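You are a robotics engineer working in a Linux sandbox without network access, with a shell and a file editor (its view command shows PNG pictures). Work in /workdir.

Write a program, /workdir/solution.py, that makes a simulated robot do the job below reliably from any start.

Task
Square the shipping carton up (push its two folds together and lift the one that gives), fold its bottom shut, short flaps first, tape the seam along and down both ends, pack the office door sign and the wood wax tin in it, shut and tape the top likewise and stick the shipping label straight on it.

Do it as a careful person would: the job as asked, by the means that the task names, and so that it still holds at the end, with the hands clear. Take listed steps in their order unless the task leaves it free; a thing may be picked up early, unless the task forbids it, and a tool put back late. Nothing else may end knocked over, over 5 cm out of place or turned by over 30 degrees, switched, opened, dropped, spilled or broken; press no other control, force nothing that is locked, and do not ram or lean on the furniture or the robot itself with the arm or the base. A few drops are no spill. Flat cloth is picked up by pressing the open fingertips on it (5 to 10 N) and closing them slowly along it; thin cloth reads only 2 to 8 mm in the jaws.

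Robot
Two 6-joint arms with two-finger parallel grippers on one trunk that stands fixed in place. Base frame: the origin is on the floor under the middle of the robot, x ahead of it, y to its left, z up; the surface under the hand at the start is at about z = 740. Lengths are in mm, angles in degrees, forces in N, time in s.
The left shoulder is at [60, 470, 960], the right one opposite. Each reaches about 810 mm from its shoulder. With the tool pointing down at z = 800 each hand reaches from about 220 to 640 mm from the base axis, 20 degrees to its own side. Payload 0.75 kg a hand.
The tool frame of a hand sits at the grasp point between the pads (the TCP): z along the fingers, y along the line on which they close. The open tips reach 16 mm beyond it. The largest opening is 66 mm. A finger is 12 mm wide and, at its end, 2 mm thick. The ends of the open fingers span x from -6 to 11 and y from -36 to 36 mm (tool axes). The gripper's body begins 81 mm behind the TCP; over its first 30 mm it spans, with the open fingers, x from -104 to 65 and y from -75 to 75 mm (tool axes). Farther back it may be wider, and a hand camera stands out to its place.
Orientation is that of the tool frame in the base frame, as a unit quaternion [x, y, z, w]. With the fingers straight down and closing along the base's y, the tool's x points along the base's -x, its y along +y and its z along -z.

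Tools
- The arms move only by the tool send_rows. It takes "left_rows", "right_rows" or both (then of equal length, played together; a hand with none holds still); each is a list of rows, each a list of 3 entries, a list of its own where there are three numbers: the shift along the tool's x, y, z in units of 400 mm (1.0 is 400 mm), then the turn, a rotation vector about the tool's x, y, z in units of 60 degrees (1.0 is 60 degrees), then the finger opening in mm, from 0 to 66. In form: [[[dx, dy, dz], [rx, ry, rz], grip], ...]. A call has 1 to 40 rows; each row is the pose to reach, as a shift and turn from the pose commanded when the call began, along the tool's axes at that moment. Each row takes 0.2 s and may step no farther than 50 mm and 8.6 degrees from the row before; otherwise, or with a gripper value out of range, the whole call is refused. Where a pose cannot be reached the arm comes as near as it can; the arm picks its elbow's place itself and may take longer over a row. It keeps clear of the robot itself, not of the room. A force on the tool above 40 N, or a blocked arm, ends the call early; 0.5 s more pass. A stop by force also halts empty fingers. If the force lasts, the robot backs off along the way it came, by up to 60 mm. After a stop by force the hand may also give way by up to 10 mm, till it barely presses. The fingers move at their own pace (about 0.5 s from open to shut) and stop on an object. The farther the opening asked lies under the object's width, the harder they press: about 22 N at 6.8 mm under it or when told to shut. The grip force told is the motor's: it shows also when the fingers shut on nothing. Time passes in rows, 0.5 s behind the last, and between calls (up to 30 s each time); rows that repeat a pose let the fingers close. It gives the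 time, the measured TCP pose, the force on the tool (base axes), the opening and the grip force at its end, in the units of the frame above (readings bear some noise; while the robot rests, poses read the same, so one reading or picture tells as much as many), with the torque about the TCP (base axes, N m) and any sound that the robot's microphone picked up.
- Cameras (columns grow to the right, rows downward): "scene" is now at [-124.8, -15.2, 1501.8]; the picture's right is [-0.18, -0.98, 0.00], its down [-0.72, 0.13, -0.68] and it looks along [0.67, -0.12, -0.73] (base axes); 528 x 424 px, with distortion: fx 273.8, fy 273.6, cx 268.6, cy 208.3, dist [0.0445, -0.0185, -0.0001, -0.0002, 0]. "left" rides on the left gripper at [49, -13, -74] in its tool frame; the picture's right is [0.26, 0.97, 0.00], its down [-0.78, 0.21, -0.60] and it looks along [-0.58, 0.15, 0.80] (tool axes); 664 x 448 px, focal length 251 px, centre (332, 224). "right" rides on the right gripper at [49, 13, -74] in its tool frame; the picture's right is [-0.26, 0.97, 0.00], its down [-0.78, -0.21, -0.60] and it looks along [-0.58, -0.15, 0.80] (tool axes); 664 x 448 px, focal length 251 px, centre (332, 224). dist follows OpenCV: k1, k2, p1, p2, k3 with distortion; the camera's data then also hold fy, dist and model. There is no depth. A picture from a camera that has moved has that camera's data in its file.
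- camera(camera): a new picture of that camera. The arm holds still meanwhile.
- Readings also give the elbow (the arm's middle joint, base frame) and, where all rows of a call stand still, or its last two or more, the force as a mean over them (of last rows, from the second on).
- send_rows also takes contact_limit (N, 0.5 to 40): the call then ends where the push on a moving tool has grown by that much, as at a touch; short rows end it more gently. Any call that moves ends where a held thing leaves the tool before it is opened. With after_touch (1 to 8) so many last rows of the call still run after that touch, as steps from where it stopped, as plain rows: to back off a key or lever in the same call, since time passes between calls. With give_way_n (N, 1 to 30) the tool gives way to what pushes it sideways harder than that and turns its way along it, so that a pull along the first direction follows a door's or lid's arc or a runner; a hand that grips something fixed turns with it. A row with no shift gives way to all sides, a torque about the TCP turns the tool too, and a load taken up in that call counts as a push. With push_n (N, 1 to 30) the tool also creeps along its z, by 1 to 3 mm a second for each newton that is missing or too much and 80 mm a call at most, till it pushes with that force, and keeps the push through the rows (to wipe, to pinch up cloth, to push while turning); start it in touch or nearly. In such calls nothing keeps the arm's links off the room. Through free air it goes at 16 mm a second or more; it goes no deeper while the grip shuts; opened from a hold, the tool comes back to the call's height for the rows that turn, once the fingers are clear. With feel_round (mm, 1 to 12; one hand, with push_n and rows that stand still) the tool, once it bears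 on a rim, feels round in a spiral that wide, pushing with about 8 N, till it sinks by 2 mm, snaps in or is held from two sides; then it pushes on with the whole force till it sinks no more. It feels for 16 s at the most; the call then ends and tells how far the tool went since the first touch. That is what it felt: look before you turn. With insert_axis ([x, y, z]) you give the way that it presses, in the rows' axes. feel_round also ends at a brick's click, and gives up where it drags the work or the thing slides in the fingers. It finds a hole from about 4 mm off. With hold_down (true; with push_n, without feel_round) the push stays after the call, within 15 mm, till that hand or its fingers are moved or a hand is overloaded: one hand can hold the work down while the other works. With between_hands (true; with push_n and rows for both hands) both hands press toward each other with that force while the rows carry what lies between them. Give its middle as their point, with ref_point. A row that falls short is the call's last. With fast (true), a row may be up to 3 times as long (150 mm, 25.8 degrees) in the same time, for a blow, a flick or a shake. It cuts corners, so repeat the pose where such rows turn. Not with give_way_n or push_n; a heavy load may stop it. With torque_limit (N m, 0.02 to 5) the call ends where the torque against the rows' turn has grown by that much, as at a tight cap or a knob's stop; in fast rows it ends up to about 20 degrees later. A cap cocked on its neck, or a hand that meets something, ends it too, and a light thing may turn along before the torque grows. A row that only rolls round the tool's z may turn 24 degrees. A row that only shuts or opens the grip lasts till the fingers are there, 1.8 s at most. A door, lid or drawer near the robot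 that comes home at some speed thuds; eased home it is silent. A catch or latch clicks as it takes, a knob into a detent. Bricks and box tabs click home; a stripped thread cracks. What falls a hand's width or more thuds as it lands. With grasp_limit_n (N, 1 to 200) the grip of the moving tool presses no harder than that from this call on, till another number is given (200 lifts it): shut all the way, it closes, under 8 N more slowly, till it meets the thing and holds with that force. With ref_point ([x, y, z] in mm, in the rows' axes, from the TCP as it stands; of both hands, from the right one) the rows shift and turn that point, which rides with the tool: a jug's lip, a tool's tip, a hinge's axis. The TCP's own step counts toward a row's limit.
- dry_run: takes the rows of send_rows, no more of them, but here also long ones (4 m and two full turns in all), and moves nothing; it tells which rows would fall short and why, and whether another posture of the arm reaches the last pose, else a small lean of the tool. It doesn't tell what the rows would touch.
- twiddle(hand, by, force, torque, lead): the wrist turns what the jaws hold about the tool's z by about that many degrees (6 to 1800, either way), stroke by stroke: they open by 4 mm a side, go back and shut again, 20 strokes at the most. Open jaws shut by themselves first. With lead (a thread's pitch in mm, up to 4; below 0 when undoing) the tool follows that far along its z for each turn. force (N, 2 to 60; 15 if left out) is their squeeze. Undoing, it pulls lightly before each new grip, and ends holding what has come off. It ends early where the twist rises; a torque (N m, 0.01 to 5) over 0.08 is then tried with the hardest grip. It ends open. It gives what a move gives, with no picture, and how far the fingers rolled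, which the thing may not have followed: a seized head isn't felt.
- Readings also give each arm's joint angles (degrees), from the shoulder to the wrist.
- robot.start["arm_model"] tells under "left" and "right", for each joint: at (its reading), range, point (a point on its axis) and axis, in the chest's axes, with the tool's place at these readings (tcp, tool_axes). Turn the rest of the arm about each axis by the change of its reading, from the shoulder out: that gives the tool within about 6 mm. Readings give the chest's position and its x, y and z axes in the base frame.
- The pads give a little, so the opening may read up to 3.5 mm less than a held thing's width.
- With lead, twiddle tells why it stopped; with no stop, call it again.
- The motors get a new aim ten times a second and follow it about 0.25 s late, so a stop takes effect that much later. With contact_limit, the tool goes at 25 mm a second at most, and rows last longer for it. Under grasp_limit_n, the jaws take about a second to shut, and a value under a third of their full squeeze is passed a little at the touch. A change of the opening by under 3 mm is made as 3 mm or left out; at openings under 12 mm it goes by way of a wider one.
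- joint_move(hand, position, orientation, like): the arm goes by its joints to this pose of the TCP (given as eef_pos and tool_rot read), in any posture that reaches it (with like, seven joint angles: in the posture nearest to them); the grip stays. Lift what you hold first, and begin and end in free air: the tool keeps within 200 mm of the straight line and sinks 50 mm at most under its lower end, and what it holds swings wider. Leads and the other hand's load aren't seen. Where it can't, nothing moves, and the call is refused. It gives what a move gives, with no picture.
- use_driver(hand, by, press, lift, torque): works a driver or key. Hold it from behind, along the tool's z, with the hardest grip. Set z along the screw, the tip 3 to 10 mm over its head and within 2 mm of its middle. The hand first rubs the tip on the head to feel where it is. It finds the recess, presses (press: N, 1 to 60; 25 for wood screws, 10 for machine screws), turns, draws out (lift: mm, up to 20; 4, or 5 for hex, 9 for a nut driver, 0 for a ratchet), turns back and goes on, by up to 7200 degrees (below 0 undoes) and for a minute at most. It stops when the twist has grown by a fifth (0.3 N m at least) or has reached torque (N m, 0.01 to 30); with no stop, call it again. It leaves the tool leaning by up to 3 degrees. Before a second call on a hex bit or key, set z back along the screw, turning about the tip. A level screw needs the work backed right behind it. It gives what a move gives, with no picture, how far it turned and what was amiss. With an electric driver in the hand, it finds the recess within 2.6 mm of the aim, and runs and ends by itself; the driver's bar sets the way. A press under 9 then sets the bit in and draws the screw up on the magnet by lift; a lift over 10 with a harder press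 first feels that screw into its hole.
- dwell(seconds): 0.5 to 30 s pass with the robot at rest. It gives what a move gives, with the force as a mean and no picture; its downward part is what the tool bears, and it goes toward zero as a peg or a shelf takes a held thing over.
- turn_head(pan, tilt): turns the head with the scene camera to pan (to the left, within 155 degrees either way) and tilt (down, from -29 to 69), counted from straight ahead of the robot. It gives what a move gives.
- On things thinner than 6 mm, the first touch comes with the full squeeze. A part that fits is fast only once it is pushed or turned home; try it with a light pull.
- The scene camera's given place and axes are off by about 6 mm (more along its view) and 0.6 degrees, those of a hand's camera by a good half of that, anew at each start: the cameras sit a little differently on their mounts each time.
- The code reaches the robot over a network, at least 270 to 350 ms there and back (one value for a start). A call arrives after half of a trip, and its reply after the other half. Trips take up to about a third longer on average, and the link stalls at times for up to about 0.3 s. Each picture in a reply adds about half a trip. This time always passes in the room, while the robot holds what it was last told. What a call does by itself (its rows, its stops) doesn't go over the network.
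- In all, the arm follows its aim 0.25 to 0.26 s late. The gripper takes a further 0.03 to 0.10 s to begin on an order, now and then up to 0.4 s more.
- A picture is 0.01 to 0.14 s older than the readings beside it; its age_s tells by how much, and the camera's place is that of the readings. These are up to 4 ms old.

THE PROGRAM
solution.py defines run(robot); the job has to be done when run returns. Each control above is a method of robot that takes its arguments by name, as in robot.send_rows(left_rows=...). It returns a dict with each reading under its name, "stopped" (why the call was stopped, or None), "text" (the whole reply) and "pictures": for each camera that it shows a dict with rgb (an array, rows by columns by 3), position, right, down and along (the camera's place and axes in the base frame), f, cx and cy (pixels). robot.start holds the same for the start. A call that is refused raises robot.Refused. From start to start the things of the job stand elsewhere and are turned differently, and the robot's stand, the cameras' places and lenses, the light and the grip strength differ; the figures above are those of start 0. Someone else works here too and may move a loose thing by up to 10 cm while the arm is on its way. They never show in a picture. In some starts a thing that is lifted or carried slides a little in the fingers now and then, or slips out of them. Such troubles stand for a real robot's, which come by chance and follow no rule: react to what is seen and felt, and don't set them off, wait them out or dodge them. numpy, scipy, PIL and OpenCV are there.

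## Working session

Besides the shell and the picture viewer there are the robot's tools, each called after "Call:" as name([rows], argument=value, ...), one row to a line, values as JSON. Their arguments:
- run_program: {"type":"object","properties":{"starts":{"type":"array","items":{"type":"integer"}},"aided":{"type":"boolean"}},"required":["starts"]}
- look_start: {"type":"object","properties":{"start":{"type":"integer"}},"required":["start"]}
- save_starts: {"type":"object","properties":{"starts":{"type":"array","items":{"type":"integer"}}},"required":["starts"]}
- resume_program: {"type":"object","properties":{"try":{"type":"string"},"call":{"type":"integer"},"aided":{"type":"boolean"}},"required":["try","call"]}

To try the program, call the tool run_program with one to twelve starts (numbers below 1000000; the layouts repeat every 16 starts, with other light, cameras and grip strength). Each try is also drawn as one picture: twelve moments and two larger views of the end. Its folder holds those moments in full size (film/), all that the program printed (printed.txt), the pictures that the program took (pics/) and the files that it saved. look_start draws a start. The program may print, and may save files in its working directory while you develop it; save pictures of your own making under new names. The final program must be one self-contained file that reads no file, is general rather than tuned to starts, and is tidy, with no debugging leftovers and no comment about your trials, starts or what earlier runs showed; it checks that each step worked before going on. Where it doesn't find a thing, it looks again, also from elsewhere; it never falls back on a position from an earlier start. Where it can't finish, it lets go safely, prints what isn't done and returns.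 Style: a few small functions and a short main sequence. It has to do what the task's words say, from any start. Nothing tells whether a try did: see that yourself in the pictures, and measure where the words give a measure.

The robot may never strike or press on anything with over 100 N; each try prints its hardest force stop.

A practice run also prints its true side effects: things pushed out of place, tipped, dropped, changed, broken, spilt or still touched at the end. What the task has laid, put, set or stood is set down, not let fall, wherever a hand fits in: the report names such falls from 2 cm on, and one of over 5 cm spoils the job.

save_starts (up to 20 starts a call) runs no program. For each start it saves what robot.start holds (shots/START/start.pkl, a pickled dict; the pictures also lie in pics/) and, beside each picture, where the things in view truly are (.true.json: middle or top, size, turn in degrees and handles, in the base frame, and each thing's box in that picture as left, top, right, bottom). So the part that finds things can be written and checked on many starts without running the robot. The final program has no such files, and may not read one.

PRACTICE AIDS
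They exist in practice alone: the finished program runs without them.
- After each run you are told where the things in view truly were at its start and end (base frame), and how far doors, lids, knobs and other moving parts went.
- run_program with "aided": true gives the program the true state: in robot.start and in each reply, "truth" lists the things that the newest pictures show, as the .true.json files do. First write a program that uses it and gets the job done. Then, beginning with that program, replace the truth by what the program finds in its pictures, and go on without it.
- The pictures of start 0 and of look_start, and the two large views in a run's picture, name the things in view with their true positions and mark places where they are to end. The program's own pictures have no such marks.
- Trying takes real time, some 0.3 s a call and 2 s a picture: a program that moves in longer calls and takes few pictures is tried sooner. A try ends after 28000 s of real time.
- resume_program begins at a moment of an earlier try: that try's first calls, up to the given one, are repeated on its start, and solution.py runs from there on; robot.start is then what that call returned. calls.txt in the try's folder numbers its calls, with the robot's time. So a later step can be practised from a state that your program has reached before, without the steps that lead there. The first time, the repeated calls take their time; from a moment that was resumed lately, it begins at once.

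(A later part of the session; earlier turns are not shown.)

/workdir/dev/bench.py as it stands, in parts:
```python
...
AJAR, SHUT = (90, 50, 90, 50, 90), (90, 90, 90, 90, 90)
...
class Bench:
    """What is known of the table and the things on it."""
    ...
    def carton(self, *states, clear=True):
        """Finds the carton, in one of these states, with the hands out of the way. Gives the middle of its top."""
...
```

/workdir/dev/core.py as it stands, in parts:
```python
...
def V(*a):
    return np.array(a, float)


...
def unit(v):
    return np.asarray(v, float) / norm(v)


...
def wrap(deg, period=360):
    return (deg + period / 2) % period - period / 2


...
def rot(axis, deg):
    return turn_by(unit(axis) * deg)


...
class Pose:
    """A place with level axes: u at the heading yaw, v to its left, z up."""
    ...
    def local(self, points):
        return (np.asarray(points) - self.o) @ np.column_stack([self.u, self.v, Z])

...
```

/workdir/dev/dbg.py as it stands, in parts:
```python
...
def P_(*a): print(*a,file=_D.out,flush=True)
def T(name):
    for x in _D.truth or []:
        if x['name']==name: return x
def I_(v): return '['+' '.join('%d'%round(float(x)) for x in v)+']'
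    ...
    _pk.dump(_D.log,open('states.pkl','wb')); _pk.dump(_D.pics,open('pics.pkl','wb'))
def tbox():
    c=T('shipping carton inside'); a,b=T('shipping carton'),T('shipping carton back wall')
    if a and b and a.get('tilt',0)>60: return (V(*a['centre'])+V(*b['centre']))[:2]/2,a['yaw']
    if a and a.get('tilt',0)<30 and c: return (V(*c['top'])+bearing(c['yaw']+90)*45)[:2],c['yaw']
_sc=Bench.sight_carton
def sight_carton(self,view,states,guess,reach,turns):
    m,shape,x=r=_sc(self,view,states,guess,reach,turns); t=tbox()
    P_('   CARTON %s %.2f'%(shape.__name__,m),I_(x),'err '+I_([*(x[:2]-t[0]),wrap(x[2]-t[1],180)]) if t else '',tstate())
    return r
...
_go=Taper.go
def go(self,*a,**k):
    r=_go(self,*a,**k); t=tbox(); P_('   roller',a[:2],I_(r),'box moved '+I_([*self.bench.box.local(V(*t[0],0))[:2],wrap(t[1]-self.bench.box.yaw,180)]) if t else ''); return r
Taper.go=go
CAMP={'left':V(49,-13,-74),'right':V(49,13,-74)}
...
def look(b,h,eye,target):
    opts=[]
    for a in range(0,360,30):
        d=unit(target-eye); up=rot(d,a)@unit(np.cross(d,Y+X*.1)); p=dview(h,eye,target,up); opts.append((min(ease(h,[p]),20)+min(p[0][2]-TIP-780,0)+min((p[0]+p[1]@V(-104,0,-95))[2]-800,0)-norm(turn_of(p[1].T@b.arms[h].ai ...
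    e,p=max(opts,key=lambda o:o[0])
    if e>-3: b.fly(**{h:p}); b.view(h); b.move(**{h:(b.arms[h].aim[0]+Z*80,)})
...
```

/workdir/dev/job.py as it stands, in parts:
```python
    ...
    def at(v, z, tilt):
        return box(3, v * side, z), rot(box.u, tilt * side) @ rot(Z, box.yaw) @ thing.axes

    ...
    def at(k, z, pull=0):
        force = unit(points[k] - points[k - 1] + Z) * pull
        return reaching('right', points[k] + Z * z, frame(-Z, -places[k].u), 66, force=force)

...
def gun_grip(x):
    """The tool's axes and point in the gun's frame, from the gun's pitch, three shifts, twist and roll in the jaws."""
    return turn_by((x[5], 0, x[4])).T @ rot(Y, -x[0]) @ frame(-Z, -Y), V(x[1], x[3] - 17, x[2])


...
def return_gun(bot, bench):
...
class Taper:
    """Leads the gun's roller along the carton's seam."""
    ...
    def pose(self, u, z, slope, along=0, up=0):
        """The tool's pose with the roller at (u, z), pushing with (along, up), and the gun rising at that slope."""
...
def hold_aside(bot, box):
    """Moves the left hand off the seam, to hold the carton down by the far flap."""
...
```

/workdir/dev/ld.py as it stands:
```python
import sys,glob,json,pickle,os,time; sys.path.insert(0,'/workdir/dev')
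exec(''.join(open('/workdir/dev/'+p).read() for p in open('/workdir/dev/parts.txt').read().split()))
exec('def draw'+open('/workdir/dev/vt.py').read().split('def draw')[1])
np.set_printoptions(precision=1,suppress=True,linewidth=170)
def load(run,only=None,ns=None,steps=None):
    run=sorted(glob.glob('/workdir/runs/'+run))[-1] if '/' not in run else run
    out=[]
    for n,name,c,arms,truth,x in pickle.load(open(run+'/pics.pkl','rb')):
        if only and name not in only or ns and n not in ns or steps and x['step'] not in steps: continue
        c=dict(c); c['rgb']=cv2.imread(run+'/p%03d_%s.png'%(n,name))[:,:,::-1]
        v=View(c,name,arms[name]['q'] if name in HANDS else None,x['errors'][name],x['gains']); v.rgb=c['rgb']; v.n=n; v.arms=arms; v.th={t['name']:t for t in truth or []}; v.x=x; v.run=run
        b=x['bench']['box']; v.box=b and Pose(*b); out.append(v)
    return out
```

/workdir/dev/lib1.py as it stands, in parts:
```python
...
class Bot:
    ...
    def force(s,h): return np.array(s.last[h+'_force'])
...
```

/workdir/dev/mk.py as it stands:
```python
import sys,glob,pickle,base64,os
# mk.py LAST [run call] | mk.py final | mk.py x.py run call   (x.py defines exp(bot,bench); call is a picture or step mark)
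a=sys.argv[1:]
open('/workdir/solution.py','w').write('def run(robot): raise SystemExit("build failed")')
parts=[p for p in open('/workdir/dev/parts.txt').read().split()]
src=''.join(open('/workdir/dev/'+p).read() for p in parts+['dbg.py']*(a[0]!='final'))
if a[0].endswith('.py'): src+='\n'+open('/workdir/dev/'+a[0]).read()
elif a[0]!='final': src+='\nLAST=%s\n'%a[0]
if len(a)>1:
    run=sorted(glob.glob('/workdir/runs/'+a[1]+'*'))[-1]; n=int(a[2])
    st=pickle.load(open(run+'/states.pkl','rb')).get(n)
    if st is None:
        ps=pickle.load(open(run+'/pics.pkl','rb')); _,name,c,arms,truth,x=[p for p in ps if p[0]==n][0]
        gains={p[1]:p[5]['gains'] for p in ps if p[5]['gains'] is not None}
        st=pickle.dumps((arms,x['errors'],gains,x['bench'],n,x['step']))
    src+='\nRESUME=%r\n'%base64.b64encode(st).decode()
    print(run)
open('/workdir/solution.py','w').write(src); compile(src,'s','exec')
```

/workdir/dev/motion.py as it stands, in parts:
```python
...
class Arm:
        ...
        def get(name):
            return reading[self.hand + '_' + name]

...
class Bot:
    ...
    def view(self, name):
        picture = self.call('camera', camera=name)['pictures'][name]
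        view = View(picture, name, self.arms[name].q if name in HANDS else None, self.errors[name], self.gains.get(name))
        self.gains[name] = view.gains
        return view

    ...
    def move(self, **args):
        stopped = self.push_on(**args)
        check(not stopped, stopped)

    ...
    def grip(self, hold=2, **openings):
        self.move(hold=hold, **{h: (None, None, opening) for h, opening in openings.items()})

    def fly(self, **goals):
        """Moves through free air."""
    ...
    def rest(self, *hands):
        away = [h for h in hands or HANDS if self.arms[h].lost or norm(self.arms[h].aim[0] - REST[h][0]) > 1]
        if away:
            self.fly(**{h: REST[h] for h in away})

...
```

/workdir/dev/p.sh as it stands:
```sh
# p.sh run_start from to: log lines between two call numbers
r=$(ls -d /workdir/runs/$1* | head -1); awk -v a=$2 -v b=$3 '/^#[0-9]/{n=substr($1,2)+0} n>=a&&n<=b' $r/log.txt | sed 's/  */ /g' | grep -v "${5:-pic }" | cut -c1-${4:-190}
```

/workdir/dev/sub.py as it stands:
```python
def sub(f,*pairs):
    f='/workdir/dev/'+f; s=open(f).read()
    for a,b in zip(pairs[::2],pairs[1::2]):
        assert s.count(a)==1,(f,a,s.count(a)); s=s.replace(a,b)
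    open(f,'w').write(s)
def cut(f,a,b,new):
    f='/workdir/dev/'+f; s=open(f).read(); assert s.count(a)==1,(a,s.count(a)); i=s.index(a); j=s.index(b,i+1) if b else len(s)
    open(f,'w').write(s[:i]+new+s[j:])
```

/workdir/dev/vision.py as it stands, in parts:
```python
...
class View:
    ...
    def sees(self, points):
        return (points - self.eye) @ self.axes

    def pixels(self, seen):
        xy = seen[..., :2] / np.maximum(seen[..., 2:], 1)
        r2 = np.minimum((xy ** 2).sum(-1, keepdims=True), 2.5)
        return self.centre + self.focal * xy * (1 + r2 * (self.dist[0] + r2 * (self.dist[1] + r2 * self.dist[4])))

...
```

```bash
cd /workdir/dev; python3 - <<'E'
from sub import sub,cut
cut('dbg.py',"def go(self,*a,**k):","Taper.go=go","""def troller(self):
    g,c=T('red tape gun'),T('shipping carton inside')
    if not(g and c and g.get('handles')): return ''
    b=self.bench.box; tb=Pose(*c['top'][:2],b.yaw+wrap(c['yaw']-b.yaw,180),b.o[2]); R=self.bot.right.pose[1]@gun_grip(self.bench.grip)[0].T
    d=unit(V(*g['centre'])-V(*g['handles'][0])); n=unit(R[:,2]-d*(d@R[:,2])); x=rot(n,-10.2)@d; y=np.cross(n,x)
    return 'true %s slope %.0f box %s'%(I_(tb.local(V(*g['centre'])+x*141.5-y*50.5)),np.degrees(np.arctan2(-x[2],x@tb.u)),I_([*b.local(tb.o)[:2],tb.yaw-b.yaw]))
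def go(self,*a,**k):
    h=len(self.bot.heard); r=_go(self,*a,**k); P_('   roller',I_(a),I_(r),troller(self),'F'+I_(self.bot.right.force@np.column_stack([self.bench.box.u,self.bench.box.v,Z])),'w%.0f'%self.bot.right.width,self.bot.heard[h:]); return r
""")
sub('dbg.py',"def tbox():\n","def tbox():\n    c=T('shipping carton inside')\n    if c and c['top'][2]>800: return V(*c['top'][:2]),c['yaw']\n")
E
cat > x1.py <<'E'
def exp(bot,bench,push=7):
    gun = Taper(bot, bench)
    bench.grip=V(50.6,-47.8,-6.5,-0.8,-1.3,-1.6)
    bot.view('scene')
    gun.go(155, -38, 135, fix=(.5, .8, .8), step=20, turn=6)
    gun.go(122, -38, 135, -push, fix=(0, .7, .5), hold=1)
    gun.go(122, -20, 132, -push)
    gun.go(122, -4, 130, -push)
    for z in range(10, 60, 6):
        if gun.go(120, z, 125, -push)[2] > 17:
            break
    gun.bias[2] *= .5
    gun.go(108, 14, 120, -5, -3)
    gun.go(98, 12, 112, -3, -push)
    gun.go(80, 12, 100, -1, -push)
    gun.go(60, 12, 90, 0, -push)
    gun.go(40, 12, 80, 0, -push)
    bot.view('scene')
    hold_aside(bot, bench.box)
    gun.go(0, 12, 75, 0, -push)
    gun.go(-40, 12, 70, 0, -push)
    gun.go(-70, 12, 62, 0, -push)
    top = gun.go(-100, 12, 55, 0, -push)[2]
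    for u in range(-118, -165, -8):
        if gun.go(u, 12, 42, 0, -push)[2] < top - 9:
            break
    gun.go(-128, -2, 36, 2, -4)
    gun.go(-122, -12, 30, push)
    gun.go(-122, -35, 28, push)
    gun.go(-122, -55, 28, push)
    for s in ((-135, -55, 28),(-150, -55, 28), (-175, -45, 40), (-170, 10, 55), (-120, 70, 70)): gun.go(*s,step=15,fix=(0,0,0))
    bot.move(left=(bot.left.pose[0] + Z * 90,))
    bot.fly(right=gun.pose(200, 160, 100))
    box=bench.box
    look(bot,'left',box(0,110,150),box(0,0,0)); look(bot,'left',box(-250,40,60),box(-110,0,-30)); look(bot,'left',box(90,120,130),box(100,0,0))
    bot.rest('left'); bot.view('scene')
E
python3 mk.py x1.py 068_start0 285
```

```text
/workdir/runs/068_start0
```

Call:
resume_program(try="068_start0", call=285, aided=true)

```text
start 0: the program ran to its end; ended at 810 s after 48 calls; force stops 0; side effects: order gun is still touched; picture: runs/070_start0/film.png
truly, at the start (base frame, mm): office door sign middle [359.0, 60.0, 752.0], turned -93.0 degrees; shipping carton inside top [462.0, -139.0, 818.0], turned -120.0 degrees; wood wax tin middle [353.0, 209.0, 753.0], turned -148.0 degrees; shipping label middle [562.0, 62.0, 815.0], turned -76.0 degrees; shipping carton back bottom flap middle [349.0, -246.0, 751.0], turned to 0.0 degrees (shut 90.0, open 0.0); shipping carton back wall middle [425.0, -291.0, 751.0], turned to 178.0 degrees (shut 90.0, open 0.0); shipping carton front bottom flap middle [424.0, -117.0, 742.0], turned to 0.0 degrees (shut 90.0, open 0.0); shipping carton left bottom flap middle [445.0, -88.0, 748.0], turned to 0.0 degrees (shut 90.0, open 0.0); shipping carton back top flap middle [502.0, -336.0, 751.0], turned to 0.0 degrees (shut 90.0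, open 0.0); shipping carton left wall middle [519.0, -131.0, 748.0], turned to 2.0 degrees (shut 90.0, open 0.0); label feeder middle [587.0, 68.0, 777.0], turned -76.0 degrees; shipping carton front top flap middle [578.0, -206.0, 742.0], turned to 0.0 degrees (shut 90.0, open 0.0); shipping carton left top flap middle [592.0, -174.0, 748.0], turned to 0.0 degrees (shut 90.0, open 0.0); red tape gun middle [443.0, -514.0, 769.0], turned 5.0 degrees; leaflet middle [779.0, -286.0, 873.0], turned -99.0 degrees
truly, at the end (base frame, mm): shipping carton middle [367.0, -14.0, 866.0], turned 145.0 degrees; office door sign middle [441.0, 336.0, 752.0], turned 1.0 degrees; shipping carton inside top [323.0, -77.0, 911.0], turned 145.0 degrees; wood wax tin middle [292.0, 336.0, 753.0], turned -101.0 degrees; shipping label middle [562.0, 62.0, 815.0], turned -76.0 degrees; red tape gun middle [533.0, -247.0, 1175.0], turned 145.0 degrees; shipping carton right bottom flap middle [264.0, -35.0, 912.0], turned to 92.2 degrees (shut 90.0, open 0.0); shipping carton right wall middle [232.0, -13.0, 866.0], turned to 91.1 degrees (shut 90.0, open 0.0); shipping carton front bottom flap middle [345.0, -45.0, 917.0], turned to 90.4 degrees (shut 90.0, open 0.0); shipping carton back bottom flap middle [303.0, -110.0, 917.0], turned to 90.0 degrees (shut 90.0, open 0.0); shipping carton right top flap middle [233.0, -13.0, 782.0], turned to -0.0 degrees (shut 90.0, open 0.0); shipping carton front top flap middle [367.0, -14.0, 778.0], turned to 0.4 degrees (shut 90.0, open 0.0); shipping carton left bottom flap middle [384.0, -120.0, 912.0], turned to 91.1 degrees (shut 90.0, open 0.0); shipping carton back wall middle [281.0, -141.0, 866.0], turned to 88.9 degrees (shut 90.0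, open 0.0); shipping carton left wall middle [416.0, -142.0, 866.0], turned to 91.1 degrees (shut 90.0, open 0.0); shipping carton back top flap middle [282.0, -141.0, 778.0], turned to 0.7 degrees (shut 90.0, open 0.0)
truly, parts that move: shipping carton back bottom flap turns from 90 (shut) to 0 (open) degrees: 0 at the start, -20.2 to 90.4 on the way, 90 at the end; shipping carton back wall turns from 90 (shut) to 0 (open) degrees: 178 at the start, 45 to 178 on the way, 88.9 at the end; shipping carton front bottom flap turns from 90 (shut) to 0 (open) degrees: 0 at the start, -21.9 to 90.4 on the way, 90.4 at the end; shipping carton left bottom flap turns from 90 (shut) to 0 (open) degrees: 0 at the start, -0.1 to 146.4 on the way, 91.1 at the end; shipping carton back top flap turns from 90 (shut) to 0 (open) degrees: 0 at the start, -6 to 2.6 on the way, 0.7 at the end; shipping carton left wall turns from 90 (shut) to 0 (open) degrees: 2 at the start, 2 to 135 on the way, 91.1 at the end; shipping carton front top flap turns from 90 (shut) to 0 (open) degrees: 0 at the start, -1.5 to 7.5 on the way, 0.4 at the end; shipping carton left top flap turns from 90 (shut) to 0 (open) degrees: 0 at the start, -0.7 to 0 on the way, -0.5 at the end
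^^^^^^^^^^^^^^^^^^^^^^^^^^^^
  File "solution.py", line 1625, in look
    if e>-3: b.fly(**{h:p}); b.view(h); b.move(**{h:(b.arms[h].aim[0]+Z*80,)})
             ~~~~~^^^^^^^^^
  File "solution.py", line 377, in fly
    self.move(step=38, **{h: self.arms[h].arc(*goal) for h, goal in goals.items()})
    ~~~~~~~~~^^^^^^^^^^^^^^^^^^^^^^^^^^^^^^^^^^^^^^^^^^^^^^^^^^^^^^^^^^^^^^^^^^^^^^
  File "solution.py", line 359, in move
    check(not stopped, stopped)
    ~~~~~^^^^^^^^^^^^^^^^^^^^^^
  File "solution.py", line 18, in check
    raise Trouble(complaint)
<run_path>.Trouble: a pose is out of reach

step 5 810s
```

```bash
cd /workdir/dev; grep -E "roller|pic|STOP" /workdir/runs/070_start0/log.txt | cut -c1-120;  ZM=.4 python3 show.py 070_start0 - 3 0.66
```

```text
#286 pic scene
   roller [155 -38 135] [148 -3 -46] true [149 -3 -50] slope 135 box [1 10 0] F[-6 -4 -5] w22 
   roller [122 -38 135 -7] [120 1 -43] true [129 4 -57] slope 134 box [0 8 -1] F[9 2 -4] w22  rip
   roller [122 -20 132 -7] [114 2 -23] true [128 3 -45] slope 128 box [0 8 -1] F[6 1 -7] w23 
   roller [122 -4 130 -7] [112 0 -8] true [128 3 -30] slope 127 box [-1 8 -1] F[6 1 -6] w23  rip
   roller [120 10 125 -7] [110 1 8] true [129 2 -13] slope 121 box [-1 8 0] F[8 3 -5] w23  rip
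   roller [120 16 125 -7] [109 1 11] true [129 4 -8] slope 122 box [-2 6 0] F[6 1 -7] w23 
   roller [120 22 125 -7] [107 1 21] true [128 3 0] slope 121 box [-2 6 0] F[4 0 -5] w23 
   roller [108 14 120 -5 -3] [110 1 11] true [122 5 2] slope 118 box [-1 7 -1] F[9 4 3] w22  rip
   roller [98 12 112 -3 -7] [113 -2 8] true [123 2 1] slope 109 box [-2 6 -1] F[9 5 5] w22 
   roller [80 12 100 -1 -7] [109 -4 5] true [122 -1 3] slope 95 box [-2 6 -1] F[7 3 5] w22 
   roller [60 12 90 0 -7] [95 -4 4] true [122 -2 2] slope 80 box [-2 6 -1] F[7 5 3] w23 
   roller [40 12 80 0 -7] [56 2 6] true [91 4 10] slope 69 box [-2 6 -1] F[0 1 4] w25  rip
#299 pic scene
   roller [0 12 75 0 -7] [7 -3 7] true [23 -1 10] slope 70 box [-2 4 -1] F[2 -1 1] w22  rip, rip
   roller [-40 12 70 0 -7] [-31 0 6] true [-16 2 9] slope 65 box [-2 4 -1] F[2 -3 1] w22  rip
   roller [-70 12 62 0 -7] [-64 0 4] true [-50 2 9] slope 58 box [-2 4 -1] F[2 -4 -1] w22  rip, rip
   roller [-100 12 55 0 -7] [-95 -1 2] true [-80 0 9] slope 51 box [-2 4 -1] F[4 -3 -2] w22  rip, rip
   roller [-118 12 42 0 -7] [-114 1 1] true [-101 1 10] slope 38 box [-2 4 -1] F[5 -4 0] w22  rip
   roller [-126 12 42 0 -7] [-126 -1 -3] true [-120 1 1] slope 41 box [-2 4 -1] F[4 -4 -5] w22 
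   roller [-134 12 42 0 -7] [-133 -1 -6] true [-129 0 -4] slope 42 box [-2 4 -1] F[5 -5 -6] w22 
   roller [-142 12 42 0 -7] [-140 0 -7] true [-136 -1 -4] slope 42 box [-2 4 -1] F[6 -5 -6] w22 
   roller [-128 -2 36 2 -4] [-127 4 -11] true [-123 4 -9] slope 36 box [-2 4 -1] F[-1 0 -2] w22 
   roller [-122 -12 30 7] [-114 4 -9] true [-123 5 -21] slope 34 box [-1 3 -1] F[-6 0 -2] w24  rip
   roller [-122 -35 28 7] [-114 -1 -32] true [-124 -1 -45] slope 32 box [0 4 -1] F[-7 0 -2] w24  rip
   roller [-122 -55 28 7] [-114 -1 -49] true [-124 0 -63] slope 32 box [0 4 -1] F[-7 -1 -3] w24 
   roller [-135 -55 28] [-125 -2 -56] true [-135 -3 -70] slope 32 box [0 4 -1] F[6 -4 -4] w24 
   roller [-150 -55 28] [-140 -1 -56] true [-150 -4 -70] slope 32 box [0 4 -1] F[5 -5 -4] w24 
   roller [-175 -45 40] [-166 -3 -60] true [-178 -5 -72] slope 42 box [0 4 -1] F[-1 0 -7] w23 
   roller [-170 10 55] [-164 -1 -7] true [-178 -2 -14] slope 58 box [0 4 -1] F[-2 2 -6] w23 
   roller [-120 70 70] [-115 -1 54] true [-121 -1 51] slope 71 box [0 4 -1] F[-1 1 -6] w22  snap
#328 pic left
#333 810s look L[278 70 948] e[0 -1 0] F[0 -2 1] w0 STOP ut of reach Bbf=90 C[367 -14 866] y145 t90 fbf=90 lbf=91 lw=91 
/workdir/runs/070_start0 3
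```

View /tmp/m.png

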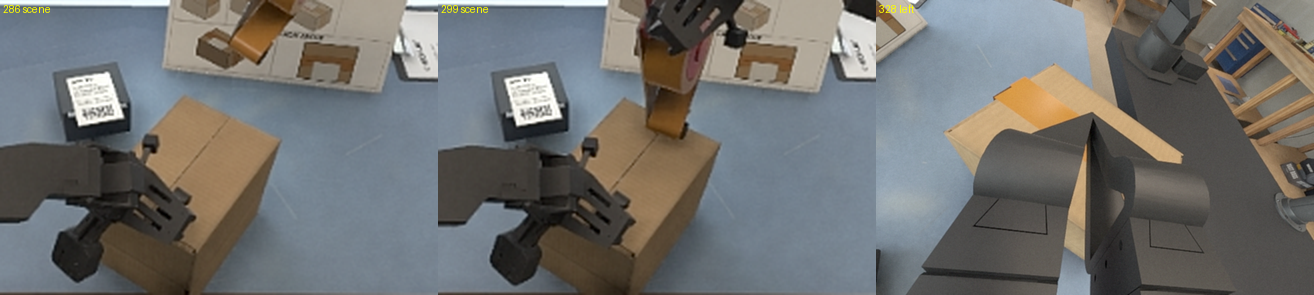

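```bash
cd /workdir/dev; cat > x1.py <<'E'
def exp(bot,bench,push=7):
    gun = Taper(bot, bench)
    bench.grip=V(50.6,-47.8,-6.5,-0.8,-1.3,-1.6)
    bot.view('scene')
    gun.go(155, -38, 135, fix=(.5, .8, .8), step=20, turn=6)
    gun.go(122, -38, 135, -push, fix=(0, .7, .5), hold=1)
    gun.go(122, -20, 132, -push)
    gun.go(122, 0, 128, -push)
    for z in range(10, 60, 8):
        gun.go(122, z, 126, -push)
    gun.bias[2] *= .5
    gun.go(70, 40, 110)
    z=gun.go(60, 6, 100, 0, -push)[2]
    z=gun.go(40, z, 80, 0, -push)[2]
    bot.view('scene')
    hold_aside(bot, bench.box)
    for u,s in ((0,75),(-40,70),(-70,62),(-95,52),(-105,45)): z=gun.go(u, z, s, 0, -6)[2]
    for u in range(-116, -165, -8):
        low=gun.go(u, z, 42, 0, -6)[2]
        if low < z - 9:
            break
    gun.go(u, low-4, 36, 2, -2)
    gun.go(u+4, z-18, 30, push)
    gun.go(u+4, -35, 28, push)
    gun.go(u+4, -55, 28, push)
    for s in ((-150, -55, 28), (-175, -45, 40), (-170, 10, 55), (-120, 70, 70)): gun.go(*s,step=15,fix=(0,0,0))
    bot.move(left=(bot.left.pose[0] + Z * 90,))
    return_gun(bot,bench)
    box=bench.carton((inverted,SHUT))
    bot.grip(right=66)
    look(bot,'right',box(250,0,130),box(80,0,-20))
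E
python3 mk.py x1.py 068_start0 285
```

```text
/workdir/runs/068_start0
```

Call:
resume_program(try="068_start0", call=285, aided=true)

```text
start 0: the program ran to its end; ended at 809 s after 50 calls; force stops 1, the hardest at 43 N; side effects: order gun is still touched; picture: runs/071_start0/film.png
truly, at the start (base frame, mm): office door sign middle [359.0, 60.0, 752.0], turned -93.0 degrees; shipping carton inside top [462.0, -139.0, 818.0], turned -120.0 degrees; wood wax tin middle [353.0, 209.0, 753.0], turned -148.0 degrees; shipping label middle [562.0, 62.0, 815.0], turned -76.0 degrees; shipping carton back bottom flap middle [349.0, -246.0, 751.0], turned to 0.0 degrees (shut 90.0, open 0.0); shipping carton back wall middle [425.0, -291.0, 751.0], turned to 178.0 degrees (shut 90.0, open 0.0); shipping carton front bottom flap middle [424.0, -117.0, 742.0], turned to 0.0 degrees (shut 90.0, open 0.0); shipping carton left bottom flap middle [445.0, -88.0, 748.0], turned to 0.0 degrees (shut 90.0, open 0.0); shipping carton back top flap middle [502.0, -336.0, 751.0], turned to 0.0 degrees (shut 90.0, open 0.0); shipping carton left wall middle [519.0, -131.0, 748.0], turned to 2.0 degrees (shut 90.0, open 0.0); label feeder middle [587.0, 68.0, 777.0], turned -76.0 degrees; shipping carton front top flap middle [578.0, -206.0, 742.0], turned to 0.0 degrees (shut 90.0, open 0.0); shipping carton left top flap middle [592.0, -174.0, 748.0], turned to 0.0 degrees (shut 90.0, open 0.0); red tape gun middle [443.0, -514.0, 769.0], turned 5.0 degrees; leaflet middle [779.0, -286.0, 873.0], turned -99.0 degrees
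truly, at the end (base frame, mm): office door sign middle [441.0, 336.0, 752.0], turned 1.0 degrees; shipping carton inside top [326.0, -76.0, 911.0], turned 145.0 degrees; wood wax tin middle [292.0, 336.0, 753.0], turned -101.0 degrees; shipping label middle [562.0, 62.0, 815.0], turned -76.0 degrees; red tape gun middle [444.0, -512.0, 770.0], turned 7.0 degrees; shipping carton front bottom flap middle [348.0, -44.0, 917.0], turned to 90.4 degrees (shut 90.0, open 0.0); shipping carton right bottom flap middle [268.0, -34.0, 912.0], turned to 91.7 degrees (shut 90.0, open 0.0); shipping carton back bottom flap middle [307.0, -109.0, 917.0], turned to 90.2 degrees (shut 90.0, open 0.0); shipping carton right wall middle [236.0, -13.0, 866.0], turned to 91.2 degrees (shut 90.0, open 0.0); shipping carton back wall middle [285.0, -141.0, 866.0], turned to 88.8 degrees (shut 90.0, open 0.0); shipping carton right top flap middle [236.0, -12.0, 782.0], turned to -0.0 degrees (shut 90.0, open 0.0); shipping carton left top flap middle [419.0, -141.0, 782.0], turned to -0.5 degrees (shut 90.0, open 0.0); shipping carton back top flap middle [285.0, -140.0, 778.0], turned to 0.4 degrees (shut 90.0, open 0.0); label feeder middle [587.0, 68.0, 777.0], turned -76.0 degrees; clipboard middle [795.0, -690.0, 749.0], turned -2.0 degrees
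truly, parts that move: shipping carton back bottom flap turns from 90 (shut) to 0 (open) degrees: 0 at the start, 0 to 90.3 on the way, 90.2 at the end; shipping carton back wall turns from 90 (shut) to 0 (open) degrees: 178 at the start, 88.8 to 178 on the way, 88.8 at the end; shipping carton front bottom flap turns from 90 (shut) to 0 (open) degrees: 0 at the start, 0 to 90.4 on the way, 90.4 at the end; shipping carton left bottom flap turns from 90 (shut) to 0 (open) degrees: 0 at the start, 0 to 90.9 on the way, 90.9 at the end; shipping carton back top flap turns from 90 (shut) to 0 (open) degrees: 0 at the start, -1.7 to 2.2 on the way, 0.4 at the end; shipping carton left wall turns from 90 (shut) to 0 (open) degrees: 2 at the start, 2 to 2 on the way, 2 at the end; shipping carton front top flap turns from 90 (shut) to 0 (open) degrees: 0 at the start, 0 to 0 on the way, 0 at the end; shipping carton left top flap turns from 90 (shut) to 0 (open) degrees: 0 at the start, -0.6 to 0 on the way, -0.5 at the end
      ~~~^^^^^^^^^^^
  File "solution.py", line 1680, in exp
    return_gun(bot,bench)
    ~~~~~~~~~~^^^^^^^^^^^
  File "solution.py", line 1299, in return_gun
    bot.move(right=at(-4), step=5, hold=1)
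    ~~~~~~~~^^^^^^^^^^^^^^^^^^^^^^^^^^^^^^
  File "solution.py", line 359, in move
    check(not stopped, stopped)
    ~~~~~^^^^^^^^^^^^^^^^^^^^^^
  File "solution.py", line 18, in check
    raise Trouble(complaint)
<run_path>.Trouble: stopped in row 8 (right hand): the force on the tool passed its limit at 43 N (the readings are from after the stop); the commanded pose is now the measured one

step 5 808s
```

```bash
cd /workdir/dev; grep -E "roller|pic|STOP|CARTON|GRIP" /workdir/runs/071_start0/log.txt | cut -c1-120;  ZM=.35 python3 show.py 071_start0 -2: 2 0.9
```

```text
#286 pic scene
   roller [155 -38 135] [148 -2 -46] true [150 0 -51] slope 134 box [1 10 0] F[-6 -4 -5] w22 
   roller [122 -38 135 -7] [120 1 -43] true [128 5 -56] slope 134 box [1 9 -1] F[12 4 -4] w22  rip
   roller [122 -20 132 -7] [113 1 -23] true [128 3 -44] slope 128 box [0 8 -1] F[7 2 -7] w23 
   roller [122 0 128 -7] [112 0 -3] true [127 3 -24] slope 125 box [-1 8 -1] F[5 1 -7] w23  rip
   roller [122 10 126 -7] [110 0 6] true [127 3 -14] slope 123 box [-1 8 -1] F[4 -1 -8] w23  rip
   roller [122 18 126 -7] [110 0 13] true [128 3 -8] slope 122 box [-1 8 -1] F[4 1 -6] w23 
   roller [122 26 126 -7] [103 3 27] true [119 6 7] slope 123 box [-1 8 -1] F[2 -1 -5] w23  rip
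   roller [122 34 126 -7] [94 2 35] true [101 5 24] slope 128 box [-1 8 -1] F[0 0 -6] w22 
   roller [122 42 126 -7] [94 2 46] true [102 6 33] slope 127 box [-1 8 -1] F[-1 -1 -6] w22 
   roller [122 50 126 -7] [92 1 52] true [101 5 38] slope 127 box [-1 8 -1] F[1 1 -6] w22 
   roller [122 58 126 -7] [92 0 61] true [100 2 48] slope 127 box [-1 8 0] F[0 0 -7] w22 
   roller [70 40 110] [73 -5 34] true [82 -3 26] slope 108 box [-1 8 0] F[3 5 -1] w22 
   roller [60 6 100 0 -7] [68 0 5] true [54 -3 9] slope 105 box [2 9 -1] F[2 3 7] w23  rip, rip
   roller [40 5 80 0 -7] [45 4 9] true [35 -4 9] slope 83 box [1 10 -1] F[1 2 8] w22  rip
#301 pic scene
   roller [0 9 75 0 -6] [7 -5 9] true [10 -8 9] slope 74 box [1 5 -1] F[1 -2 2] w22  rip
   roller [-40 9 70 0 -6] [-30 -2 9] true [-27 -7 9] slope 68 box [1 5 -1] F[2 -3 2] w22  rip
   roller [-70 9 62 0 -6] [-61 -2 6] true [-54 -7 10] slope 59 box [1 5 -1] F[2 -4 2] w22  rip, rip
   roller [-95 6 52 0 -6] [-83 0 4] true [-76 -6 9] slope 48 box [1 5 -1] F[3 -4 0] w22  rip
   roller [-105 4 45 0 -6] [-96 0 1] true [-86 -6 9] slope 41 box [1 5 -1] F[5 -4 2] w22 
   roller [-116 1 42 0 -6] [-108 1 -4] true [-95 -6 9] slope 36 box [2 6 -1] F[5 -4 0] w23  rip
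   roller [-124 1 42 0 -6] [-116 0 -5] true [-101 -7 10] slope 35 box [2 6 -1] F[5 -4 0] w23 
   roller [-132 1 42 0 -6] [-132 -5 -12] true [-132 -6 -14] slope 42 box [1 7 -1] F[5 -5 -7] w22 
   roller [-132 -16 36 2 -2] [-122 1 -24] true [-123 -1 -24] slope 35 box [1 7 -1] F[5 -5 -6] w22 
   roller [-128 -17 30 7] [-113 2 -17] true [-123 1 -29] slope 33 box [1 7 -1] F[0 -5 -5] w23  rip
   roller [-128 -35 28 7] [-113 1 -31] true [-122 -1 -43] slope 31 box [1 7 -1] F[-4 -1 -2] w23  rip
   roller [-128 -55 28 7] [-114 1 -49] true [-123 0 -62] slope 31 box [1 7 -1] F[-6 1 -1] w23 
   roller [-150 -55 28] [-143 0 -55] true [-151 -3 -68] slope 31 box [1 7 -1] F[6 -6 -5] w23 
   roller [-175 -45 40] [-168 -2 -57] true [-178 -5 -68] slope 42 box [1 7 -1] F[-5 4 -5] w23 
   roller [-170 10 55] [-164 -1 -5] true [-177 -4 -13] slope 58 box [1 7 -1] F[-3 3 -4] w23 
   roller [-120 70 70] [-117 -2 54] true [-133 -3 49] slope 73 box [1 7 -1] F[0 1 -6] w23  snap
#331 pic right
#332 pic scene
   GRIP [ 52.2 -47.8  -7.5  -2.8  -1.7  -0.3] [ -6.2   5.1 -10.4]
#335 808s return_gun R[386 -544 763] e[8 -4 6] F[2 2 5] w22 STOP row 8 (right hand): the force on the tool passed its li
/workdir/runs/071_start0 2
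```

View /tmp/m.png

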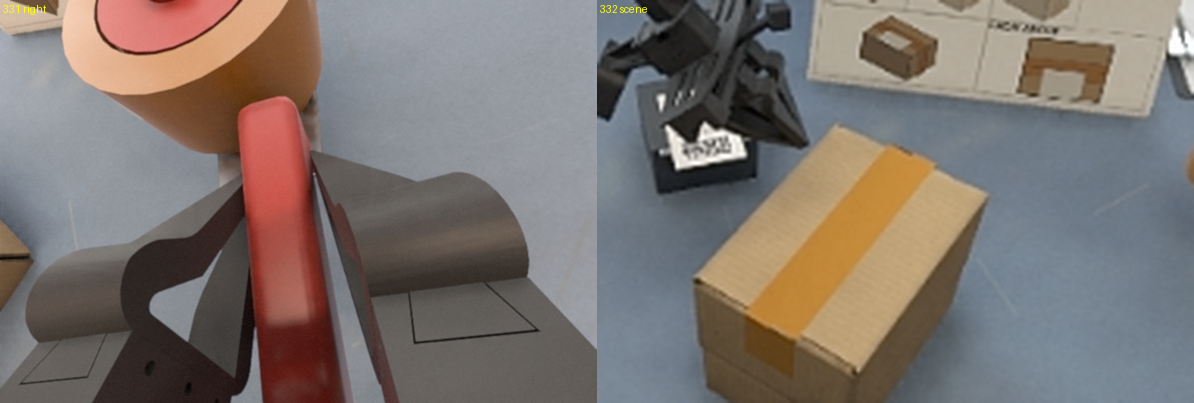

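```bash
cd /workdir/dev; cat > t5.py <<'E'
from ld import *
def tape(view,box):
    def excess(points):
        warm = view.at(view.warm, np.array([[p + box.v * v for v in (-9, 9, -52, 52)] for p in points]))
        return warm[:, :2].min(1) - warm[:, 2:].mean(1)
    return (excess([box(u) for u in range(-105, 106, 15)])*100).round().astype(int), (excess([box(-114, 0, z) for z in range(-8, -60, -8)])*100).round().astype(int)
def up(view,box):
    pts=np.array([box(100,v,z) for v in range(-90,91,3) for z in range(28,60,4)])
    return view.at(view.colours['card'][1],pts).mean()
class B: pass
for run,ns in (('071_start0',[286,332]),('068_start0',[269,285,326,333]),('068_start15',[261,318]),('067_start0',[227,228]),('067_start15',None),('067_start8',None),('066_start0',None)):
    for v in load(run,only=['scene'],ns=ns,steps=[5,6]):
        f=' '.join('%s=%.0f'%(k[16:20],t['now']) for k,t in v.th.items() if k in('shipping carton front bottom flap','shipping carton back bottom flap'))
        m,sh,x=Bench.sight_carton(None,v,[(inverted,SHUT)],v.box.values,130,range(-40,41,5)); box=Pose(*x[:3],921)
        print(run,v.n,f,'%.2f'%m,'up %.3f'%up(v,box),*(tape(v,box) if ns else ()))
E
python3 t5.py
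```

```text
071_start0 286 back=90 fron=90 0.75 up 0.000 [  0 -10  -9  -8   3   2   3   1   0  -1  -1   0   0   0   1] [-9 -2  6 11  9  5  3]
071_start0 332 fron=90 back=90 0.88 up 0.000 [35 33 33 33 34 33 33 33 33 33 33 33 33 33 37] [30 28 26 26 25 24 19]
068_start0 269 back=90 fron=90 0.74 up 0.000 [ -3 -14 -10  -9  -2   3   2   1  -1  -1  -1   0   0   0  -1] [-9  0  7 11  8  3  3]
068_start0 285 back=90 fron=90 0.74 up 0.000 [ -6 -11  -9  -8   1   4   4   2   0  -1  -1   0   0   0   0] [-10  -1   6  11  10   5   3]
068_start0 326 back=90 0.72 up 0.000 [ 0 -1  0  1 30 30  1 -1 -1 -1  0 -1  0  1 35] [ 0  0  0  0  0  0 -1]
068_start0 333 back=90 0.74 up 0.000 [-1  0 -1  1 29 30  2 -1  0 -1  0 -1 -1  0 35] [ 0  0  0  0  0  0 -1]
068_start15 261 fron=90 back=90 0.80 up 0.352 [-10 -12 -11 -11   2   3   2   0   0  -1  -1   0  -1   0  -1] [-11  -7   1   5   4   4   2]
068_start15 318 fron=90 0.72 up 0.000 [-2  0 -1  0 -1 -1 -1  0 -1 -1 -1 -1 -1  1 30] [-1 -2 -1  0  1  0  0]
067_start0 227 fron=2 back=-24 0.65 up 0.114 [  0   1   1   1  -2 -22 -22 -29 -22   2   1   0   0   0   0] [ 0  0  0 -1 -1  0  0]
067_start0 228 fron=2 back=-24 0.65 up 0.114 [  0   1   0   1  -1 -22 -22 -29 -22   1   0   0   0   0   0] [ 0  0 -1 -1 -1 -1 -1]
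067_start15 334 back=-2 0.63 up 0.938
067_start15 335 back=-2 0.63 up 0.940
067_start15 339 fron=-2 back=-2 0.68 up 0.853
067_start15 347 back=-31 0.59 up 0.939
067_start15 351 fron=-10 back=-31 0.63 up 0.939
067_start15 360 back=-30 0.73 up 0.421
067_start15 363 back=-30 fron=-10 0.72 up 0.421
067_start15 374 fron=3 back=-23 0.75 up 0.469
067_start15 375 fron=3 back=-23 0.75 up 0.467
067_start15 386 fron=3 back=-23 0.74 up 0.465
067_start15 416 back=-1 fron=47 0.62 up 0.120
067_start15 425 fron=47 0.61 up 0.112
067_start15 426 fron=47 0.58 up 0.110
067_start8 159 back=-2 0.37 up 0.903
067_start8 160 back=-2 0.38 up 0.902
067_start8 164 fron=-1 back=-2 0.33 up 0.594
067_start8 172 back=-32 0.53 up 0.907
067_start8 176 fron=-10 back=-32 0.57 up 0.906
067_start8 185 back=-32 0.69 up 0.102
067_start8 188 fron=-10 back=-32 0.67 up 0.098
067_start8 199 fron=2 back=4 0.63 up 0.138
067_start8 200 fron=2 back=4 0.63 up 0.137
067_start8 215 fron=2 back=4 0.63 up 0.132
067_start8 249 fron=47 back=-17 0.48 up 0.116
067_start8 253 back=-17 fron=47 0.49 up 0.111
067_start8 261 back=-17 fron=47 0.49 up 0.114
066_start0 207 back=-1 0.61 up 0.908
066_start0 211 back=-1 fron=-1 0.61 up 0.903
066_start0 220 back=0 0.69 up 0.164
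066_start0 224 fron=-1 back=0 0.69 up 0.153
066_start0 237 back=2 0.76 up 0.174
066_start0 241 back=2 fron=1 0.80 up 0.176
066_start0 250 back=1 fron=-2 0.72 up 0.177
066_start0 254 fron=-2 back=1 0.72 up 0.202
066_start0 267 fron=1 0.73 up 0.207
066_start0 271 back=1 fron=1 0.74 up 0.208
066_start0 280 fron=0 0.76 up 0.211
066_start0 284 fron=0 back=1 0.76 up 0.206
066_start0 297 fron=1 0.76 up 0.218
066_start0 301 fron=1 back=1 0.73 up 0.153
066_start0 312 back=2 fron=1 0.70 up 0.216
066_start0 313 back=2 fron=1 0.70 up 0.218
066_start0 325 back=2 fron=1 0.69 up 0.215
066_start0 356 fron=-37 back=-1 0.59 up 0.230
```

```bash
cd /workdir/dev; sh p.sh 068_start15 250 263 200 XXX | grep -E "CARTON|shut_long" | tail -7; cat > t6.py <<'E'
from ld import *
v=load('068_start15',ns=[261])[0]
m,sh,x=Bench.sight_carton(None,v,[(inverted,SHUT)],v.box.values,130,range(-40,41,5)); box=Pose(*x[:3],921); print(x)
im=cv2.resize(v.rgb[:,:,::-1],None,fx=5,fy=5,interpolation=cv2.INTER_CUBIC)
pts=np.array([box(100,a,z) for a in range(-90,91,6) for z in range(28,60,8)])
for p,c in zip(v.pixels(v.sees(pts)),v.at(v.colours['card'][1],pts)): cv2.circle(im,tuple(((p+.5)*5).astype(int)),2,(0,0,255) if c>.5 else (0,255,0),-1)
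c=(v.pixels(v.sees(box(60)))*5).astype(int); cv2.imwrite('/tmp/m.png',im[c[1]-300:c[1]+300,c[0]-400:c[0]+400])
E
python3 t6.py
```

```text
#255 611s shut_long_flaps L[304 -40 938] e[19 2 -2] F[6 -2 2] w45 Bbf=90 Btf=-8 C[387 -18 866] y145 t90 fbf=78 ftf=8 lbf=92 lw=92 rbf=91
#256 612s shut_long_flaps L[295 -43 939] e[10 -1 -1] F[4 -2 3] w45 Bbf=90 Btf=-8 C[387 -18 866] y145 t90 fbf=79 ftf=8 lbf=92 lw=92 rbf=91
#257 614s shut_long_flaps L[283 -43 939] e[-1 -1 -1] F[4 -3 3] w45 Bbf=90 Btf=-8 C[387 -18 866] y145 t90 fbf=80 ftf=8 lbf=92 lw=92 rbf=91
#258 616s shut_long_flaps L[274 -41 929] e[-6 -9 26] F[1 0 14] w44 Bbf=90 Btf=-8 C[387 -18 866] y145 t90 fbf=90 ftf=9 lbf=92 lw=92 rbf=91
#259 618s shut_long_flaps R[384 -176 1036] e[-1 1 -18] F[0 1 0] w0 Bbf=90 Btf=-4 C[384 -21 867] y145 t90 fbf=90 ftf=5 lbf=92 lw=92 rbf=91
#260 622s shut_long_flaps R[230 -487 1068] e[0 3 -2] F[2 1 3] w0 Bbf=90 Btf=-4 C[384 -21 867] y145 t90 fbf=90 ftf=5 lbf=92 lw=92 rbf=91
 CARTON inverted 0.80 [336 -85 -34 88 90 90 90 90] err [-7 1 1] Bbf=90 Btf=-4 C[384 -21 867] y145 t90 fbf=90 ftf=5 lbf=92 lw=92
[336.  -85.3 -33.8  88.3  90.   90.   90.   90. ]
```

View /tmp/m.png

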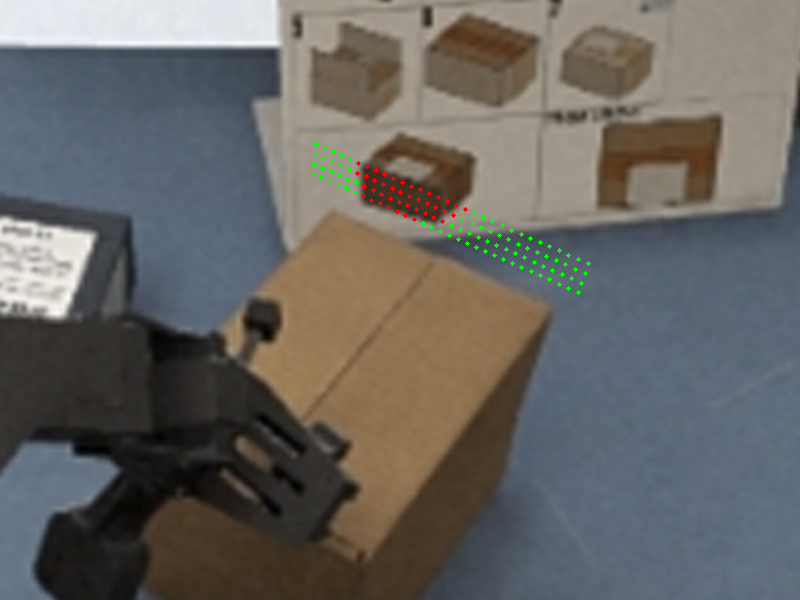

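```bash
cd /workdir/dev; cat > t5.py <<'E'
from ld import *
S=[(90,a,90,b,90) for a in (90,50,-5) for b in (90,50,-5)]
for run,ns in (('071_start0',[286,332]),('068_start0',[255,269,326]),('068_start15',[261,277,318]),('067_start0',[227]),('067_start15',[386,425]),('067_start8',[199,249]),('066_start0',[312,356]),('068_start13',None)):
    for v in load(run,only=['scene'],ns=ns,steps=[5,6])[-3:]:
        f=' '.join('%s=%.0f'%(k[16:20],t['now']) for k,t in v.th.items() if k in('shipping carton front bottom flap','shipping carton back bottom flap'))
        t=time.time(); r=[Bench.sight_carton(None,v,[(inverted,s)],v.box.values,130,range(-40,41,5)) for s in S]
        print(run,v.n,f,'%.1fs'%(time.time()-t),' '.join('%.2f(%d,%d)'%(m,x[4],x[6]) for m,_,x in sorted(r,key=lambda o:-o[0])[:4]))
E
python3 t5.py
```

```text
071_start0 286 back=90 fron=90 1.1s 0.75(81,85) 0.75(81,90) 0.75(90,90) 0.74(90,84)
071_start0 332 fron=90 back=90 1.0s 0.88(90,90) 0.88(77,82) 0.87(90,82) 0.87(77,90)
068_start0 255 back=-7 1.0s 0.89(-8,-7) 0.88(90,-7) 0.80(50,-7) 0.73(-8,84)
068_start0 269 back=90 fron=90 1.1s 0.74(82,85) 0.74(90,90) 0.66(56,90) 0.63(90,49)
068_start0 326 back=90 1.2s 0.75(75,78) 0.74(74,90) 0.72(90,90) 0.61(90,20)
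068_start15 261 fron=90 back=90 1.1s 0.80(90,90) 0.79(80,90) 0.69(90,49) 0.68(80,49)
068_start15 277 fron=90 back=90 1.1s 0.81(80,90) 0.80(90,90) 0.69(90,49) 0.68(81,49)
068_start15 318 fron=90 1.1s 0.72(90,90) 0.72(75,90) 0.59(90,51) 0.59(75,51)
067_start0 227 fron=2 back=-24 1.1s 0.86(-24,2) 0.85(90,3) 0.82(74,3) 0.65(90,90)
067_start15 386 fron=3 back=-23 1.1s 0.87(90,4) 0.85(-24,4) 0.79(51,4) 0.74(90,90)
067_start15 425 fron=47 1.2s 0.64(-2,46) 0.63(90,41) 0.61(90,90) 0.59(-1,90)
067_start8 199 fron=2 back=4 1.3s 0.78(90,3) 0.77(2,3) 0.70(59,2) 0.63(2,90)
067_start8 249 fron=47 back=-17 1.2s 0.70(-16,45) 0.68(-16,90) 0.59(-15,6) 0.51(79,45)
066_start0 312 back=2 fron=1 1.1s 0.80(0,1) 0.80(90,1) 0.74(50,1) 0.72(0,90)
066_start0 356 fron=-37 back=-1 1.1s 0.75(8,-22) 0.73(90,-26) 0.65(34,90) 0.63(13,71)
068_start13 334 back=-4 1.1s 0.74(-4,-5) 0.71(90,-3) 0.62(50,-2) 0.51(50,90)
068_start13 338 fron=-5 back=-4 1.1s 0.53(90,2) 0.52(50,3) 0.49(90,90) 0.47(50,90)
068_start13 346 back=-8 1.2s 0.70(90,-7) 0.70(-7,-7) 0.69(50,-7) 0.58(-6,90)
```

```bash
cd /workdir/dev; cat > t5.py <<'E'
from ld import *
for run,ns in (('071_start0',[286,332]),('068_start0',[255,269,326]),('068_start15',[261,277,318]),('067_start0',[227,273]),('067_start15',[386,425]),('067_start8',[199,249]),('066_start0',[312,356]),('068_start13',None)):
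    for v in load(run,only=['scene'],ns=ns,steps=[5,6])[-3:]:
        f=' '.join('%s=%.0f'%(k[16:20],t['now']) for k,t in v.th.items() if k in('shipping carton front bottom flap','shipping carton back bottom flap'))
        m,sh,x=Bench.sight_carton(None,v,[(inverted,SHUT)],v.box.values,130,range(-40,41,5)); box=Pose(*x[:3],921)
        P=np.array([[box(u,a) for u in range(5,96,15)] for a in (-55,-35,-15,15,35,55)])
        L=v.at(v.light,P); print(run,v.n,f,'%.2f %.2f'%(L.min()/np.median(L),L.max()/np.median(L)),'card %.2f'%v.at(v.colours['card'][1],P).mean(), 'std %.3f'%(L.std()/L.mean()))
E
python3 t5.py
```

```text
071_start0 286 back=90 fron=90 0.42 1.05 card 1.00 std 0.092
071_start0 332 fron=90 back=90 0.83 1.09 card 0.94 std 0.096
068_start0 255 back=-7 0.23 1.15 card 0.98 std 0.374
068_start0 269 back=90 fron=90 0.54 1.05 card 1.00 std 0.073
068_start0 326 back=90 0.88 1.04 card 1.00 std 0.029
068_start15 261 fron=90 back=90 0.52 1.07 card 1.00 std 0.080
068_start15 277 fron=90 back=90 0.42 1.08 card 1.00 std 0.096
068_start15 318 fron=90 0.88 1.06 card 1.00 std 0.038
067_start0 227 fron=2 back=-24 0.20 1.16 card 0.97 std 0.410
067_start0 273 fron=2 0.84 1.05 card 0.98 std 0.036
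067_start15 386 fron=3 back=-23 0.17 1.16 card 0.98 std 0.437
067_start15 425 fron=47 0.15 1.21 card 1.00 std 0.396
067_start8 199 fron=2 back=4 0.11 1.25 card 0.95 std 0.478
067_start8 249 fron=47 back=-17 0.08 1.15 card 0.95 std 0.399
066_start0 312 back=2 fron=1 0.17 1.96 card 1.00 std 0.564
066_start0 356 fron=-37 back=-1 0.55 1.08 card 1.00 std 0.162
068_start13 334 back=-4 0.63 2.03 card 0.98 std 0.236
068_start13 338 fron=-5 back=-4 0.51 1.16 card 0.90 std 0.171
068_start13 346 back=-8 0.63 1.55 card 0.95 std 0.194
```

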